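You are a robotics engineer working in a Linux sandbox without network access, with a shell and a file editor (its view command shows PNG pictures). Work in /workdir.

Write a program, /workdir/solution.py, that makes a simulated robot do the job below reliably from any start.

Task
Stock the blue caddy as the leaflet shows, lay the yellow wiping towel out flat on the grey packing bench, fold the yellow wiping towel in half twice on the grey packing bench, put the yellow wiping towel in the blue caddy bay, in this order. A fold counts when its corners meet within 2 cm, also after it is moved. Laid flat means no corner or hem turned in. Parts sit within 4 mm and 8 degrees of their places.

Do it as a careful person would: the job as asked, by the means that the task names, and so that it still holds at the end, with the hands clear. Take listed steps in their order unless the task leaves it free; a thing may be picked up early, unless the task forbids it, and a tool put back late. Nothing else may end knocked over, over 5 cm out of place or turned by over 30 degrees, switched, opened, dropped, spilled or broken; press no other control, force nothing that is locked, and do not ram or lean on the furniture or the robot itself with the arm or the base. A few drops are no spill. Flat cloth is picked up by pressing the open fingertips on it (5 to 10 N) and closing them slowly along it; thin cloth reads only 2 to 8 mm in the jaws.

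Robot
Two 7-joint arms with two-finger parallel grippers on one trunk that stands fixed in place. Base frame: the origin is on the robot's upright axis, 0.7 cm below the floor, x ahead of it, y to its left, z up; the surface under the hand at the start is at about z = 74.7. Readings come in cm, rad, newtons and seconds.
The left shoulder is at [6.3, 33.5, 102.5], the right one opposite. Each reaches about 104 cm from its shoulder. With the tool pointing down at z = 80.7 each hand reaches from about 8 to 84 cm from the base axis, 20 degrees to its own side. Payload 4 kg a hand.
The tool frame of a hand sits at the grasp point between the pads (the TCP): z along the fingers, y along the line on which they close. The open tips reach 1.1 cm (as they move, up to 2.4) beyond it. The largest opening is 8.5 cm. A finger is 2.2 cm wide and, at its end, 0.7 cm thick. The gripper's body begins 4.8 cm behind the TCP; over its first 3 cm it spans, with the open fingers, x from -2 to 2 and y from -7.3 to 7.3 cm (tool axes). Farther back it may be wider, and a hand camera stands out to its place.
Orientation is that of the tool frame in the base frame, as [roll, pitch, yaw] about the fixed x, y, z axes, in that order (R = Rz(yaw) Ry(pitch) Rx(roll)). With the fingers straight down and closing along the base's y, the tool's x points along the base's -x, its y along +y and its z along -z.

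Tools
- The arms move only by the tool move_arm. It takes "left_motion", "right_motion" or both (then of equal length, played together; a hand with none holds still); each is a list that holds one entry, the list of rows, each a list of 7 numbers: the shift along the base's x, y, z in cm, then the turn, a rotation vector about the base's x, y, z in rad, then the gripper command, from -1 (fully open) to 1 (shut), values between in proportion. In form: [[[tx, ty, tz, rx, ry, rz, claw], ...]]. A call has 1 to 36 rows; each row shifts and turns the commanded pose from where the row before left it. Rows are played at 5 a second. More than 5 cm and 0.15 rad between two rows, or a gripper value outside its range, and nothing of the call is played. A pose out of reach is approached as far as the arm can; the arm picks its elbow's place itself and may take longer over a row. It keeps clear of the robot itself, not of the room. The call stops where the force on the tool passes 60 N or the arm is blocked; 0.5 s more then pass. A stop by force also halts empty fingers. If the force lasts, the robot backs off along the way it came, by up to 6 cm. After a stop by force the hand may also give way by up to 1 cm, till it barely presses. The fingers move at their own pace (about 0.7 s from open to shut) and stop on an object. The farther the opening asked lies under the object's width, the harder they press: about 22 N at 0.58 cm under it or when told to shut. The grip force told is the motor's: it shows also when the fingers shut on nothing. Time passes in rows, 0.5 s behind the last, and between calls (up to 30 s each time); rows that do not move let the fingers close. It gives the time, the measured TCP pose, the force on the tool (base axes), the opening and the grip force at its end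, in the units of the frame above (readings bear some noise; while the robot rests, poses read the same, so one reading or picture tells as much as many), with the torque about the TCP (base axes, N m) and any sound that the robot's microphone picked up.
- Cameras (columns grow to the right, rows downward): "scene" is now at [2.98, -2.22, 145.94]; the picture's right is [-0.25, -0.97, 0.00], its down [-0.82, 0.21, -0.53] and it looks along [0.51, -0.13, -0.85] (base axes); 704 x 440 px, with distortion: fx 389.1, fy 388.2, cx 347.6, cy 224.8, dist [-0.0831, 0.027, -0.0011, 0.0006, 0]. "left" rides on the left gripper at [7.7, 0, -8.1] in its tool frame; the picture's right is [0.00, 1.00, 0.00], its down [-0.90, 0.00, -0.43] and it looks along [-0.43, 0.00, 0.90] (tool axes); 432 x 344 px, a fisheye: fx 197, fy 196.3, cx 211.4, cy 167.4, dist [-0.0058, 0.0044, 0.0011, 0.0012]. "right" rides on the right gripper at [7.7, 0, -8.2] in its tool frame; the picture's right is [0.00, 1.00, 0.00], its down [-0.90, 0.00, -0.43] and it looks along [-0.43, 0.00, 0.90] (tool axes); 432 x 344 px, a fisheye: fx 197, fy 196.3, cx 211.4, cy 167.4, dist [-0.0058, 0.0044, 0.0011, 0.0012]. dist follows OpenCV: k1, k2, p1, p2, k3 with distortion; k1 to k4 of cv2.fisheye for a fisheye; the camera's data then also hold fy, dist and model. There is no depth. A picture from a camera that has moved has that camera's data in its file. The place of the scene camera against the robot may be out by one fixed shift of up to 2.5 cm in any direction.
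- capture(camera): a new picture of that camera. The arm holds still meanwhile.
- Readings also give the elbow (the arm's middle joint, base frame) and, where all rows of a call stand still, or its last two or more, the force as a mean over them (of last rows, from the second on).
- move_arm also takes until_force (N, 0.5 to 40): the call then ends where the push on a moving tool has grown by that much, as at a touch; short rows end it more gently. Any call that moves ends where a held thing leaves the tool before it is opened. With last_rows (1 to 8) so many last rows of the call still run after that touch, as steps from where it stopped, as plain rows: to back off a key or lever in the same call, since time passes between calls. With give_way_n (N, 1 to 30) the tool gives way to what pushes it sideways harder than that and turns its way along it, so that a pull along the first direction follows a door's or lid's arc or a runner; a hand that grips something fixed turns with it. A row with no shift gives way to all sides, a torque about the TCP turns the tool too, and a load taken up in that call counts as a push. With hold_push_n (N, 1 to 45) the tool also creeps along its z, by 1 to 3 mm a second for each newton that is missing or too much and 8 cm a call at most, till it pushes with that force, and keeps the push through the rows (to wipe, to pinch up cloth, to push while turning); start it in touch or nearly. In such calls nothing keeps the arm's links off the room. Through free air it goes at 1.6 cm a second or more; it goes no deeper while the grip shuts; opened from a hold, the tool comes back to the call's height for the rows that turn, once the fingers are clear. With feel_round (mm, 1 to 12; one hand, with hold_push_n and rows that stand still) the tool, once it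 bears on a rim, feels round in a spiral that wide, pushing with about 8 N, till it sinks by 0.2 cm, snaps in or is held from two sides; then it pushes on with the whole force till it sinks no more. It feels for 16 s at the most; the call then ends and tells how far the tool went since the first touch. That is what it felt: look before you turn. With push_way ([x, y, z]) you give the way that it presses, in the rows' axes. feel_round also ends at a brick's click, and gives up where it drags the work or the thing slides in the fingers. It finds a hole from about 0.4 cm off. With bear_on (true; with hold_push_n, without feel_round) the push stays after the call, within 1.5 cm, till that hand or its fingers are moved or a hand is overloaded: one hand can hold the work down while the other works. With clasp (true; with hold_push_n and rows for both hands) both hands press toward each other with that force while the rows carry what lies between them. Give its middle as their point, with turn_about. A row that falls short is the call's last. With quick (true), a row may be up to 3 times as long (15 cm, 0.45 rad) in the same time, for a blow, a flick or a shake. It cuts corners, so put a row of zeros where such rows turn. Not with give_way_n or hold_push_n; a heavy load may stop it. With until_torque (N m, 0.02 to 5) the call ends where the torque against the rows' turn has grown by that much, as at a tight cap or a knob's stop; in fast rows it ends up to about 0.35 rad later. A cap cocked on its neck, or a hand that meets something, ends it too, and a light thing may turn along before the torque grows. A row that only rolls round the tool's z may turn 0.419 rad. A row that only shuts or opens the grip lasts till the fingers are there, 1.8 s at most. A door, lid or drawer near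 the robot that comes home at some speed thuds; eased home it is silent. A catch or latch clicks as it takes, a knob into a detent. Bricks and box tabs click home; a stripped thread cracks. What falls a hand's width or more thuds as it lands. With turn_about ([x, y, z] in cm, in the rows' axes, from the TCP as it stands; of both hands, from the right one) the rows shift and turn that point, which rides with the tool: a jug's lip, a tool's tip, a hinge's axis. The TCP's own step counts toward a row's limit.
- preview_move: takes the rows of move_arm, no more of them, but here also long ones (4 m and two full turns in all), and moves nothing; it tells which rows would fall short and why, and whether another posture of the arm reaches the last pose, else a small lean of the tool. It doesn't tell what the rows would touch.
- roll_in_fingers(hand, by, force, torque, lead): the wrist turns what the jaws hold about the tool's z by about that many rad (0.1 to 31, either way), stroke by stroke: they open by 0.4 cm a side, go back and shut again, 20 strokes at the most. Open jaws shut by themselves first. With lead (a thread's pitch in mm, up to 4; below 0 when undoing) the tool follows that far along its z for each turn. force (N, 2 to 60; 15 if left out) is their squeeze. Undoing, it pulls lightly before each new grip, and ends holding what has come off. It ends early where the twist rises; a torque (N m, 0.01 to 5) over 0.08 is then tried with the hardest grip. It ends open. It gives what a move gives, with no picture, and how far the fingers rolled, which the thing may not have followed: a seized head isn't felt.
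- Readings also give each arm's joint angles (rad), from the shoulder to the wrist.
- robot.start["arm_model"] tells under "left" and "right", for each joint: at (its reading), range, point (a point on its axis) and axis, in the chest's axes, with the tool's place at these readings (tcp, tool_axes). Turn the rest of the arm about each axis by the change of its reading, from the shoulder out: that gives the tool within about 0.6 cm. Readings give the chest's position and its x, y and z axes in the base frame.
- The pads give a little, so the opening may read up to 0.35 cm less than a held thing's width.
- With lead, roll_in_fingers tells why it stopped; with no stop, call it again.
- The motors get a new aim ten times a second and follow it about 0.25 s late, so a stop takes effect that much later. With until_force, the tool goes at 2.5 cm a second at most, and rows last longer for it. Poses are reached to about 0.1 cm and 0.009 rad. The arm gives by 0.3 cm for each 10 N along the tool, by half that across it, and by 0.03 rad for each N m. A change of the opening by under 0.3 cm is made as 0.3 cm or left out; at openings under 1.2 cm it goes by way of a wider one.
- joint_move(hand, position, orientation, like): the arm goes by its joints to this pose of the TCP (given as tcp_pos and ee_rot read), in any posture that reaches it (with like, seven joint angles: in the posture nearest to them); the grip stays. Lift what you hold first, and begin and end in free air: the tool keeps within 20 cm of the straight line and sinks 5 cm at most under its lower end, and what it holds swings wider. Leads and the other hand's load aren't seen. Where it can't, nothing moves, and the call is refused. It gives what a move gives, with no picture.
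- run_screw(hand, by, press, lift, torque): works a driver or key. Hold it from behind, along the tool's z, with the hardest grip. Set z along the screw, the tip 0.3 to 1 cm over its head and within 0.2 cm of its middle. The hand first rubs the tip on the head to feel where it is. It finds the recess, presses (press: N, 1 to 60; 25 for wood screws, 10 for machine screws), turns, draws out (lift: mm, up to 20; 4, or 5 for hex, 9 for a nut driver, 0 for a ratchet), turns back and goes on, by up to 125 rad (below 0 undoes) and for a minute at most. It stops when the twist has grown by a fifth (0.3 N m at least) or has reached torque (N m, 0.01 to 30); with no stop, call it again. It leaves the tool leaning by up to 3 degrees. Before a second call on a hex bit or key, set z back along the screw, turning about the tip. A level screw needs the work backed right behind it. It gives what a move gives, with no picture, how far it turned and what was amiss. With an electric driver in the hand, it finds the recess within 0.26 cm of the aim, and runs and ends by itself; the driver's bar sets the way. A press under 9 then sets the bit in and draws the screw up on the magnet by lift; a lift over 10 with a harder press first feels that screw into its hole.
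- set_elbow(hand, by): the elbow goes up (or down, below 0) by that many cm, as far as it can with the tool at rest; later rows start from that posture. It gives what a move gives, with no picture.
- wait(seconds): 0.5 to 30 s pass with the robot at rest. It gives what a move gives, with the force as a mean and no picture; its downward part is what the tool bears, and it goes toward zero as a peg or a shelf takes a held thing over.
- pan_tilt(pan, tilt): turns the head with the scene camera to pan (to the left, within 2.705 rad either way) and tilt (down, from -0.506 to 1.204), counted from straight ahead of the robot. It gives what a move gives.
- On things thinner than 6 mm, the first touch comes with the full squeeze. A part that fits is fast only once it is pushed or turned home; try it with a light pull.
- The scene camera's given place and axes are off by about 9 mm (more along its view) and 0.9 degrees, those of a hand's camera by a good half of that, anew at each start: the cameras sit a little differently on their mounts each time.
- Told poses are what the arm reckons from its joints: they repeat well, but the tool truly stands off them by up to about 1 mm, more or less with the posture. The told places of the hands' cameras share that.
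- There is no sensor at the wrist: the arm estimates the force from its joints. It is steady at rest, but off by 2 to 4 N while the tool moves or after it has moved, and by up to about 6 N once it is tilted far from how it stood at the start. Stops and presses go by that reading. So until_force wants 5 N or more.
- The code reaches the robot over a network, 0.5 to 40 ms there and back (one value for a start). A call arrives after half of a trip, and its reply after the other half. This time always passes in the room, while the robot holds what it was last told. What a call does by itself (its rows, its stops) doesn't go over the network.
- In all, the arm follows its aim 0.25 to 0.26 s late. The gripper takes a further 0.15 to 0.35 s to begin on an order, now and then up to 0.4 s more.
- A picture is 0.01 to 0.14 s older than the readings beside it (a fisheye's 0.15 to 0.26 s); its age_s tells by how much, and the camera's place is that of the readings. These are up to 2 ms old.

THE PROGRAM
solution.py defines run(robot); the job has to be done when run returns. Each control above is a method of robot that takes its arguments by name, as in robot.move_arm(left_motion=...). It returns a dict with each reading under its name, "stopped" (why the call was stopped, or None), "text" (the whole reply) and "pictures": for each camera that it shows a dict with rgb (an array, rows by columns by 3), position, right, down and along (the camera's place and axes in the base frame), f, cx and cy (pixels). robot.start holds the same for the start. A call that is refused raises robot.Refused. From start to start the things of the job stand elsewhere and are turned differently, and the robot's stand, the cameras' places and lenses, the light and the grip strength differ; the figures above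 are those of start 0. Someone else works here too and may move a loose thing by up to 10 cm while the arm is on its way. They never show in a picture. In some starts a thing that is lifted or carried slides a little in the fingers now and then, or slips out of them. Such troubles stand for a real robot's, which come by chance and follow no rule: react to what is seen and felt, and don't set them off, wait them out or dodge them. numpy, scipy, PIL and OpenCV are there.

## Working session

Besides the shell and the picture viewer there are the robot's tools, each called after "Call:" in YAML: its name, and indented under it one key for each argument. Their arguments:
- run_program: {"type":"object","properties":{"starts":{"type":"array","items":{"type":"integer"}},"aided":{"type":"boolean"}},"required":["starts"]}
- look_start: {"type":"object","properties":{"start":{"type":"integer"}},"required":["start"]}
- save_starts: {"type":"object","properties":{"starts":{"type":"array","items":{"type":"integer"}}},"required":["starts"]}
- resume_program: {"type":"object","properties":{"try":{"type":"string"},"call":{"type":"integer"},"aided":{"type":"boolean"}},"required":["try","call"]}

Start 0 reads:
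time_s: 0.0
left_tcp_pos: [50.86, 36.66, 104.63]
left_ee_rot: [-3.14, 0.0, -3.14]
left_wrist_force: [0.0, 0.0, 0.0]
left_torque: [0.0, 0.0, 0.0]
left_grip_width: 8.53
left_gripper_force: 0.0
left_joint angles: [0.557, 0.457, 1.007, 1.457, -0.387, 1.436, -2.69]
left_elbow: [22.59, 23.59, 140.01]
right_tcp_pos: [44.45, -11.88, 105.78]
right_ee_rot: [3.142, 0.002, -3.141]
right_wrist_force: [0.0, 0.0, 0.0]
right_torque: [0.0, 0.0, 0.0]
right_grip_width: 8.53
right_gripper_force: 0.1
right_joint angles: [0.079, 0.377, -0.621, 1.428, 0.22, 1.405, 2.438]
right_elbow: [21.21, -32.5, 141.69]
chest position: [0.0, -0.0, 102.47]
chest axes: [[1.0, 0.0, 0.0], [0.0, 1.0, 0.0], [0.0, 0.0, 1.0]]
head pan, tilt: [-0.253, 1.016]
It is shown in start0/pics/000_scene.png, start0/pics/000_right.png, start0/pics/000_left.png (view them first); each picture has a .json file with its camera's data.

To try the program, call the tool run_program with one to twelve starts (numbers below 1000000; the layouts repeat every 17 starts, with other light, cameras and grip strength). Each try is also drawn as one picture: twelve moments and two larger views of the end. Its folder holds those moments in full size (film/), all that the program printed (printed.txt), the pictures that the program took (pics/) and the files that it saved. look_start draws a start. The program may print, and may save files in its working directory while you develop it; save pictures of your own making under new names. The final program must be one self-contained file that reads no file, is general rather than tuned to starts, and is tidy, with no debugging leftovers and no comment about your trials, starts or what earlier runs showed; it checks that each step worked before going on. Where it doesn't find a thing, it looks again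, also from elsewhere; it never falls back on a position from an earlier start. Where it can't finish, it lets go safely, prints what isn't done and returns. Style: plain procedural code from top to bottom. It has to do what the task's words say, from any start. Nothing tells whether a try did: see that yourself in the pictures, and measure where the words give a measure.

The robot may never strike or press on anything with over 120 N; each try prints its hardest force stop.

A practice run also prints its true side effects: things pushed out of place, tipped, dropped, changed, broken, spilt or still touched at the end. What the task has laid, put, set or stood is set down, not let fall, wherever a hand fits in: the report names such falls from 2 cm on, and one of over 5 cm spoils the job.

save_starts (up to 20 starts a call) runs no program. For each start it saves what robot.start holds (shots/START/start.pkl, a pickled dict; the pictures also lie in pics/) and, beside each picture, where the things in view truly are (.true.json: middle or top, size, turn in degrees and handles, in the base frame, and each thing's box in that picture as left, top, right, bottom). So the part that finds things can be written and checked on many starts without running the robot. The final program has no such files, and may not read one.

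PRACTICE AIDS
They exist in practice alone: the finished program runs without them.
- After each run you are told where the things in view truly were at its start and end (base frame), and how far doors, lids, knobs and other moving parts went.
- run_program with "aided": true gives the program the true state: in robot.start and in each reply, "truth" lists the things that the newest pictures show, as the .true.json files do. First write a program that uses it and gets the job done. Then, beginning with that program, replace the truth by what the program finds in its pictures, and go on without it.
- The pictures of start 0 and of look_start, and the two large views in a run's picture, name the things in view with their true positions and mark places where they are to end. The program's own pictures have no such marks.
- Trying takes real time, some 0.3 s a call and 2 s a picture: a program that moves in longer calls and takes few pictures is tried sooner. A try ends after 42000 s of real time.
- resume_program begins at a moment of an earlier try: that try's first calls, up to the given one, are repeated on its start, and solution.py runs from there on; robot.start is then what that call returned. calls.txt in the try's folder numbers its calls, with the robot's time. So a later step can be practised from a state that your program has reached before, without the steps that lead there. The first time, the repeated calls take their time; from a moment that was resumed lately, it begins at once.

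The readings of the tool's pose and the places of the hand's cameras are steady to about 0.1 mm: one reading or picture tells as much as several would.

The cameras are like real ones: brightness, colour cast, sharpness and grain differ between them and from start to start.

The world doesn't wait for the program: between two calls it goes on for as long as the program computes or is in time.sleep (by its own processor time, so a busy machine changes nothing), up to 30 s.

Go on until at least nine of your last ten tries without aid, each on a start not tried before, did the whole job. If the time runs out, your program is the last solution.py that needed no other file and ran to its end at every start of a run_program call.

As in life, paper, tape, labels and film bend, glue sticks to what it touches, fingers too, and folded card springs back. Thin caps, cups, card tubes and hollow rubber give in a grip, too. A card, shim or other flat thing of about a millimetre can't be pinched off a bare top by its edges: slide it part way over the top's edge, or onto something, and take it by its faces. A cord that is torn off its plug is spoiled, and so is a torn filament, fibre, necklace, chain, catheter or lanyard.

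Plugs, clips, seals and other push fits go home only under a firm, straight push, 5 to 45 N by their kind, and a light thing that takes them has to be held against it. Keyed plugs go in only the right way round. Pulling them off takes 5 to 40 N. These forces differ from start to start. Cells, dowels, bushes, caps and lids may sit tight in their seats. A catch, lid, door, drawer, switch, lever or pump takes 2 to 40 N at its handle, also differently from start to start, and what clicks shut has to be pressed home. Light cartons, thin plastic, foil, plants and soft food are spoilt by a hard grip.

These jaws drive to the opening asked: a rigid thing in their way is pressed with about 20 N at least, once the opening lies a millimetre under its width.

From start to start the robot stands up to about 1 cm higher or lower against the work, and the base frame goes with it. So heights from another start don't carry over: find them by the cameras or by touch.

```bash
cd /workdir; ls -laR . | head -50; cat start0/pics/*.json; nproc; free -g; python3 -c "import cv2, scipy, numpy; print(cv2.__version__, scipy.__version__, numpy.__version__)"; python3 --version; pip list 2>/dev/null
```

```text
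.:
total 16
drwxr-xr-x  4 agent agent 4096 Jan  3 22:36 .
drwxr-xr-x 22 root  root  4096 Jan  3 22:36 ..
drwxr-xr-x  2 agent agent 4096 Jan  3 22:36 pics
drwxr-xr-x  3 agent agent 4096 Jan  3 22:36 start0

./pics:
total 8
drwxr-xr-x 2 agent agent 4096 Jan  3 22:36 .
drwxr-xr-x 4 agent agent 4096 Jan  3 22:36 ..

./start0:
total 12
drwxr-xr-x 3 agent agent 4096 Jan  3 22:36 .
drwxr-xr-x 4 agent agent 4096 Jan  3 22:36 ..
drwxr-xr-x 2 agent agent 4096 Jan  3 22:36 pics

./start0/pics:
total 856
drwxr-xr-x 2 agent agent   4096 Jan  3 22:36 .
drwxr-xr-x 3 agent agent   4096 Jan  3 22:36 ..
-rw-r--r-- 1 agent agent    266 Jan  1  1970 000_left.json
-rw-r--r-- 1 agent agent 227303 Jan  1  1970 000_left.png
-rw-r--r-- 1 agent agent    270 Jan  1  1970 000_right.json
-rw-r--r-- 1 agent agent 217373 Jan  1  1970 000_right.png
-rw-r--r-- 1 agent agent    272 Jan  1  1970 000_scene.json
-rw-r--r-- 1 agent agent 402509 Jan  1  1970 000_scene.png
{"position": [43.18, 36.7, 112.82], "right": [-0.003, 1.0, -0.0013], "down": [0.9034, 0.0032, 0.4288], "along": [0.4288, -0.0, -0.9034], "f": 197.0, "cx": 211.4, "cy": 167.4, "fy": 196.3, "dist": [-0.0058, 0.0044, 0.0011, 0.0012], "model": "fisheye", "age_s": 0.175}{"position": [36.78, -11.98, 113.82], "right": [-0.0006, 1.0, 0.0007], "down": [0.9031, 0.0003, 0.4295], "along": [0.4295, 0.0008, -0.9031], "f": 197.0, "cx": 211.4, "cy": 167.4, "fy": 196.3, "dist": [-0.0058, 0.0044, 0.0011, 0.0012], "model": "fisheye", "age_s": 0.239}{"position": [2.98, -2.22, 145.94], "right": [-0.251, -0.968, 0.0], "down": [-0.8225, 0.2132, -0.5273], "along": [0.5105, -0.1323, -0.8497], "f": 389.1, "cx": 347.6, "cy": 224.8, "fy": 388.2, "dist": [-0.0831, 0.027, -0.0011, 0.0006, 0], "model": "radial", "age_s": 0.036}2
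               total        used        free      shared  buff/cache   available
Mem:               3           0           3           0           0           3
Swap:              0           0           0
4.12.0 1.16.1 2.3.5
Python 3.13.15
```

View /workdir/start0/pics/000_scene.png

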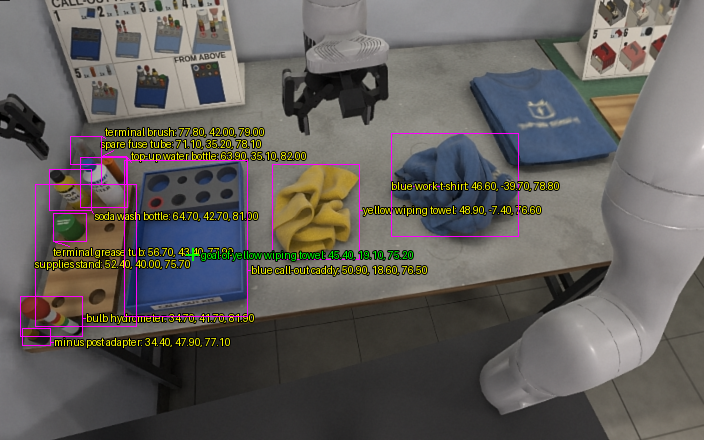

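View /workdir/start0/pics/000_right.png

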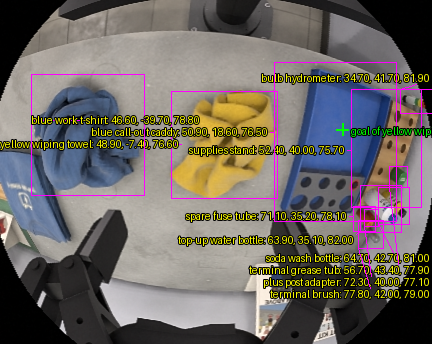

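View /workdir/start0/pics/000_left.png

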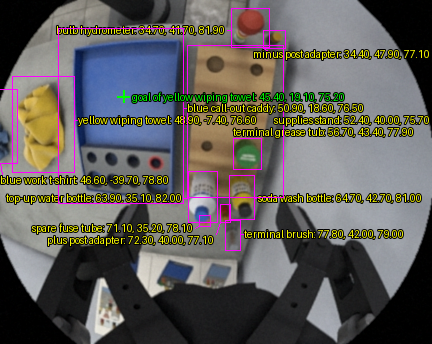

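Call:
save_starts:
  starts: [0,1,2,3,4,5,6,7,8,9,10,11,12,13,14,15,16,17,18,19]

```text
shots/0: start.pkl, pics/000_scene.true.json, pics/000_right.true.json, pics/000_left.true.json
shots/1: start.pkl, pics/000_scene.true.json, pics/000_right.true.json, pics/000_left.true.json
shots/2: start.pkl, pics/000_scene.true.json, pics/000_right.true.json, pics/000_left.true.json
shots/3: start.pkl, pics/000_scene.true.json, pics/000_right.true.json, pics/000_left.true.json
shots/4: start.pkl, pics/000_scene.true.json, pics/000_right.true.json, pics/000_left.true.json
shots/5: start.pkl, pics/000_scene.true.json, pics/000_right.true.json, pics/000_left.true.json
shots/6: start.pkl, pics/000_scene.true.json, pics/000_right.true.json, pics/000_left.true.json
shots/7: start.pkl, pics/000_scene.true.json, pics/000_right.true.json, pics/000_left.true.json
shots/8: start.pkl, pics/000_scene.true.json, pics/000_right.true.json, pics/000_left.true.json
shots/9: start.pkl, pics/000_scene.true.json, pics/000_right.true.json, pics/000_left.true.json
shots/10: start.pkl, pics/000_scene.true.json, pics/000_right.true.json, pics/000_left.true.json
shots/11: start.pkl, pics/000_scene.true.json, pics/000_right.true.json, pics/000_left.true.json
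shots/12: start.pkl, pics/000_scene.true.json, pics/000_right.true.json, pics/000_left.true.json
shots/13: start.pkl, pics/000_scene.true.json, pics/000_right.true.json, pics/000_left.true.json
shots/14: start.pkl, pics/000_scene.true.json, pics/000_right.true.json, pics/000_left.true.json
shots/15: start.pkl, pics/000_scene.true.json, pics/000_right.true.json, pics/000_left.true.json
shots/16: start.pkl, pics/000_scene.true.json, pics/000_right.true.json, pics/000_left.true.json
shots/17: start.pkl, pics/000_scene.true.json, pics/000_right.true.json, pics/000_left.true.json
shots/18: start.pkl, pics/000_scene.true.json, pics/000_right.true.json, pics/000_left.true.json
shots/19: start.pkl, pics/000_scene.true.json, pics/000_right.true.json, pics/000_left.true.json
```

```bash
cd /workdir; ls -R shots/0; cat shots/0/pics/000_scene.true.json; echo; python3 -c "
import pickle
d=pickle.load(open('shots/0/start.pkl','rb'))
for k,v in d.items():
    if k=='pictures':
        for c,p in v.items(): print(c,{a:(b if a!='rgb' else b.shape) for a,b in p.items()})
    else: print(repr(k),':',v)
"
```

```text
shots/0:
pics
start.pkl

shots/0/pics:
000_left.json
000_left.png
000_left.true.json
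000_right.json
000_right.png
000_right.true.json
000_scene.json
000_scene.png
000_scene.true.json
{"time_s": 0.0, "things": [{"name": "soda wash bottle", "centre": [64.7, 42.7, 81.0], "size": [4.0, 4.0, 11.5], "yaw": -95.0, "tilt": 0, "foot_top_z": [75.2, 86.7], "box": [49, 169, 91, 210]}, {"name": "top-up water bottle", "centre": [63.9, 35.1, 82.0], "size": [4.8, 4.8, 13.5], "yaw": -95.0, "tilt": 0, "foot_top_z": [75.2, 88.7], "box": [80, 157, 127, 207]}, {"name": "terminal grease tub", "centre": [56.7, 43.4, 77.9], "size": [4.5, 4.5, 5.4], "yaw": -95.0, "tilt": 0, "foot_top_z": [75.2, 80.6], "box": [53, 213, 86, 241]}, {"name": "bulb hydrometer", "centre": [34.7, 41.7, 81.9], "size": [3.6, 3.6, 14.4], "yaw": 45.0, "tilt": 0, "foot_top_z": [74.7, 89.1], "box": [20, 296, 82, 336]}, {"name": "spare fuse tube", "centre": [71.1, 35.2, 78.1], "size": [2.7, 2.7, 6.7], "yaw": 46.0, "tilt": 0, "foot_top_z": [74.7, 81.4], "box": [101, 156, 126, 184]}, {"name": "plus post adapter", "centre": [72.3, 40.0, 77.1], "size": [2.2, 2.2, 4.8], "yaw": 159.0, "tilt": 0, "foot_top_z": [74.7, 79.5]}, {"name": "minus post adapter", "centre": [34.4, 47.9, 77.1], "size": [2.2, 2.2, 4.8], "yaw": 95.0, "tilt": 0, "foot_top_z": [74.7, 79.5], "box": [22, 328, 50, 345]}, {"name": "terminal brush", "centre": [77.8, 42.0, 79.0], "size": [3.0, 3.0, 8.6], "yaw": -149.0, "tilt": 0, "foot_top_z": [74.7, 83.3], "box": [70, 136, 101, 164]}, {"name": "yellow wiping towel", "centre": [48.9, -7.4, 76.6], "corners": [[41.1, -12.8, 75.2], [56.8, -20.0, 75.0], [61.3, -10.3, 77.1], [40.2, -0.6, 77.5]], "top_z": 81.6, "own_corners": [[46.9, -11.0, 75.0], [39.0, -5.2, 75.0], [46.3, 1.5, 77.0], [56.8, -20.0, 75.0]], "lies_open": 0.3, "box": [272, 164, 359, 259]}, {"name": "grey packing bench", "top": [66.8, -20.2, 74.7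], "size": [135.7, 78.0], "yaw": -95.0}, {"name": "blue caddy bay", "top": [45.4, 19.1, 75.2], "size": [21.2, 21.1], "yaw": -95.0}, {"name": "supplies stand", "centre": [52.4, 40.0, 75.7], "size": [14.4, 31.0, 1.9], "yaw": -95.0, "tilt": 0, "foot_top_z": [74.7, 76.6], "box": [35, 184, 136, 326]}, {"name": "blue call-out caddy", "centre": [50.9, 18.6, 76.5], "size": [22.2, 33.0, 3.6], "yaw": -95.0, "tilt": 0, "foot_top_z": [74.7, 78.3], "box": [124, 160, 247, 316]}, {"name": "blue work t-shirt", "centre": [46.6, -39.7, 78.8], "corners": [[35.4, -37.3, 77.7], [45.2, -53.7, 74.9], [58.2, -42.6, 75.8], [52.0, -26.3, 76.0]], "top_z": 88.8, "own_corners": [[52.2, -26.7, 74.9], [48.4, -39.9, 74.8], [39.7, -30.5, 75.0], [55.0, -33.5, 74.8]], "lies_open": 0.13, "neck": [44.4, -53.5, 75.6], "box": [391, 133, 518, 236]}]}
'stopped' : None
'text' : time_s: 0.0
left_tcp_pos: [50.86, 36.66, 104.63]
left_ee_rot: [-3.14, 0.0, -3.14]
left_wrist_force: [0.0, 0.0, 0.0]
left_torque: [0.0, 0.0, 0.0]
left_grip_width: 8.53
left_gripper_force: 0.0
left_joint angles: [0.557, 0.457, 1.007, 1.457, -0.387, 1.436, -2.69]
left_elbow: [22.59, 23.59, 140.01]
right_tcp_pos: [44.45, -11.88, 105.78]
right_ee_rot: [3.142, 0.002, -3.141]
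right_wrist_force: [0.0, 0.0, 0.0]
right_torque: [0.0, 0.0, 0.0]
right_grip_width: 8.53
right_gripper_force: 0.1
right_joint angles: [0.079, 0.377, -0.621, 1.428, 0.22, 1.405, 2.438]
right_elbow: [21.21, -32.5, 141.69]
chest position: [0.0, -0.0, 102.47]
chest axes: [[1.0, 0.0, 0.0], [0.0, 1.0, 0.0], [0.0, 0.0, 1.0]]
head pan, tilt: [-0.253, 1.016]
'time_s' : 0.0
'left_tcp_pos' : [50.86, 36.66, 104.63]
'left_ee_rot' : [-3.14, 0.0, -3.14]
'left_wrist_force' : [0.0, 0.0, 0.0]
'left_torque' : [0.0, 0.0, 0.0]
'left_grip_width' : 8.53
'left_gripper_force' : 0.0
'left_joint angles' : [0.557, 0.457, 1.007, 1.457, -0.387, 1.436, -2.69]
'left_elbow' : [22.59, 23.59, 140.01]
'right_tcp_pos' : [44.45, -11.88, 105.78]
'right_ee_rot' : [3.142, 0.002, -3.141]
'right_wrist_force' : [0.0, 0.0, 0.0]
'right_torque' : [0.0, 0.0, 0.0]
'right_grip_width' : 8.53
'right_gripper_force' : 0.1
'right_joint angles' : [0.079, 0.377, -0.621, 1.428, 0.22, 1.405, 2.438]
'right_elbow' : [21.21, -32.5, 141.69]
'chest position' : [0.0, -0.0, 102.47]
'chest axes' : [[1.0, 0.0, 0.0], [0.0, 1.0, 0.0], [0.0, 0.0, 1.0]]
'head pan, tilt' : [-0.253, 1.016]
scene {'position': array([  2.98,  -2.22, 145.94]), 'right': array([-0.251, -0.968,  0.   ]), 'down': array([-0.8225,  0.2132, -0.5273]), 'along': array([ 0.5105, -0.1323, -0.8497]), 'f': 389.1, 'cx': 347.6, 'cy': 224.8, 'fy': 388.2, 'dist': array([-0.0831,  0.027 , -0.0011,  0.0006,  0.    ]), 'model': 'radial', 'age_s': 0.036, 'rgb': (440, 704, 3)}
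right {'position': array([ 36.78, -11.98, 113.82]), 'right': array([-6.e-04,  1.e+00,  7.e-04]), 'down': array([9.031e-01, 3.000e-04, 4.295e-01]), 'along': array([ 4.295e-01,  8.000e-04, -9.031e-01]), 'f': 197.0, 'cx': 211.4, 'cy': 167.4, 'fy': 196.3, 'dist': array([-0.0058,  0.0044,  0.0011,  0.0012]), 'model': 'fisheye', 'age_s': 0.239, 'rgb': (344, 432, 3)}
left {'position': array([ 43.18,  36.7 , 112.82]), 'right': array([-0.003 ,  1.    , -0.0013]), 'down': array([0.9034, 0.0032, 0.4288]), 'along': array([ 0.4288, -0.    , -0.9034]), 'f': 197.0, 'cx': 211.4, 'cy': 167.4, 'fy': 196.3, 'dist': array([-0.0058,  0.0044,  0.0011,  0.0012]), 'model': 'fisheye', 'age_s': 0.175, 'rgb': (344, 432, 3)}
'arm_model' : {'left': {'at': [0.55728, 0.45658, 1.00653, 1.45805, -0.38711, 1.4371, -2.69025], 'range': [[-3.05433, 3.05433], [-2.19911, 2.19911], [-3.05433, 3.05433], [0.03491, 2.53073], [-3.05433, 3.05433], [-2.04204, 2.04204], [-3.05433, 3.05433]], 'point': [[6.0, 33.0, -12.84], [6.28, 33.46, 0.0], [14.49, 29.09, 18.88], [22.6, 23.64, 37.53], [41.4, 32.15, 34.51], [50.84, 36.73, 33.1], [50.86, 36.69, 16.36]], 'axis': [[0.0, 0.0, -1.0], [0.5288, 0.8487, 0.0], [0.3742, -0.2332, 0.8976], [-0.3609, 0.855, 0.3726], [0.8909, 0.4342, -0.1333], [-0.4383, 0.8988, -0.0017], [0.0007, -0.0015, -1.0]], 'slides': [False, False, False, False, False, False, False], 'tcp': [50.87, 36.67, 2.15], 'tool_axes': [[-1.0, -0.0024, -0.0007], [-0.0024, 1.0, -0.0015], [0.0007, -0.0015, -1.0]]}, 'right': {'at': [0.07941, 0.37699, -0.62099, 1.42785, 0.21921, 1.40499, 2.43875], 'range': [[-3.05433, 3.05433], [-2.19911, 2.19911], [-3.05433, 3.05433], [0.03491, 2.53073], [-3.05433, 3.05433], [-2.04204, 2.04204], [-3.05433, 3.05433]], 'point': [[6.0, -33.0, -12.84], [6.04, -33.54, 0.0], [13.81, -33.56, 19.56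], [21.15, -32.45, 39.26], [36.46, -18.68, 35.98], [44.42, -11.91, 34.24], [44.43, -11.89, 17.49]], 'axis': [[0.0, 0.0, 1.0], [-0.0792, 0.9969, 0.0], [-0.367, -0.0292, -0.9298], [-0.6037, 0.7679, 0.2142], [-0.7528, -0.6375, 0.1639], [-0.6463, 0.7631, -0.0003], [-0.0011, -0.0005, 1.0]], 'slides': [False, False, False, False, False, False, False], 'tcp': [44.44, -11.88, 3.29], 'tool_axes': [[-1.0, 0.0001, -0.0011], [0.0001, 1.0, 0.0005], [0.0011, 0.0005, -1.0]]}}
```

```bash
cd /workdir; mkdir -p v; python3 -c "
import pickle,numpy as np,cv2
for g in range(3):
    ims=[]
    for s in range(g*6,g*6+6):
        d=pickle.load(open(f'shots/{s}/start.pkl','rb'))
        im=d['pictures']['scene']['rgb'][:,:,::-1].copy()
        cv2.putText(im,str(s),(10,430),0,1,(0,255,255),2)
        ims.append(im)
    cv2.imwrite(f'v/m{g}.png',np.vstack([np.hstack(ims[i:i+2]) for i in (0,2,4)]))
"
```

```text
(no output)
```

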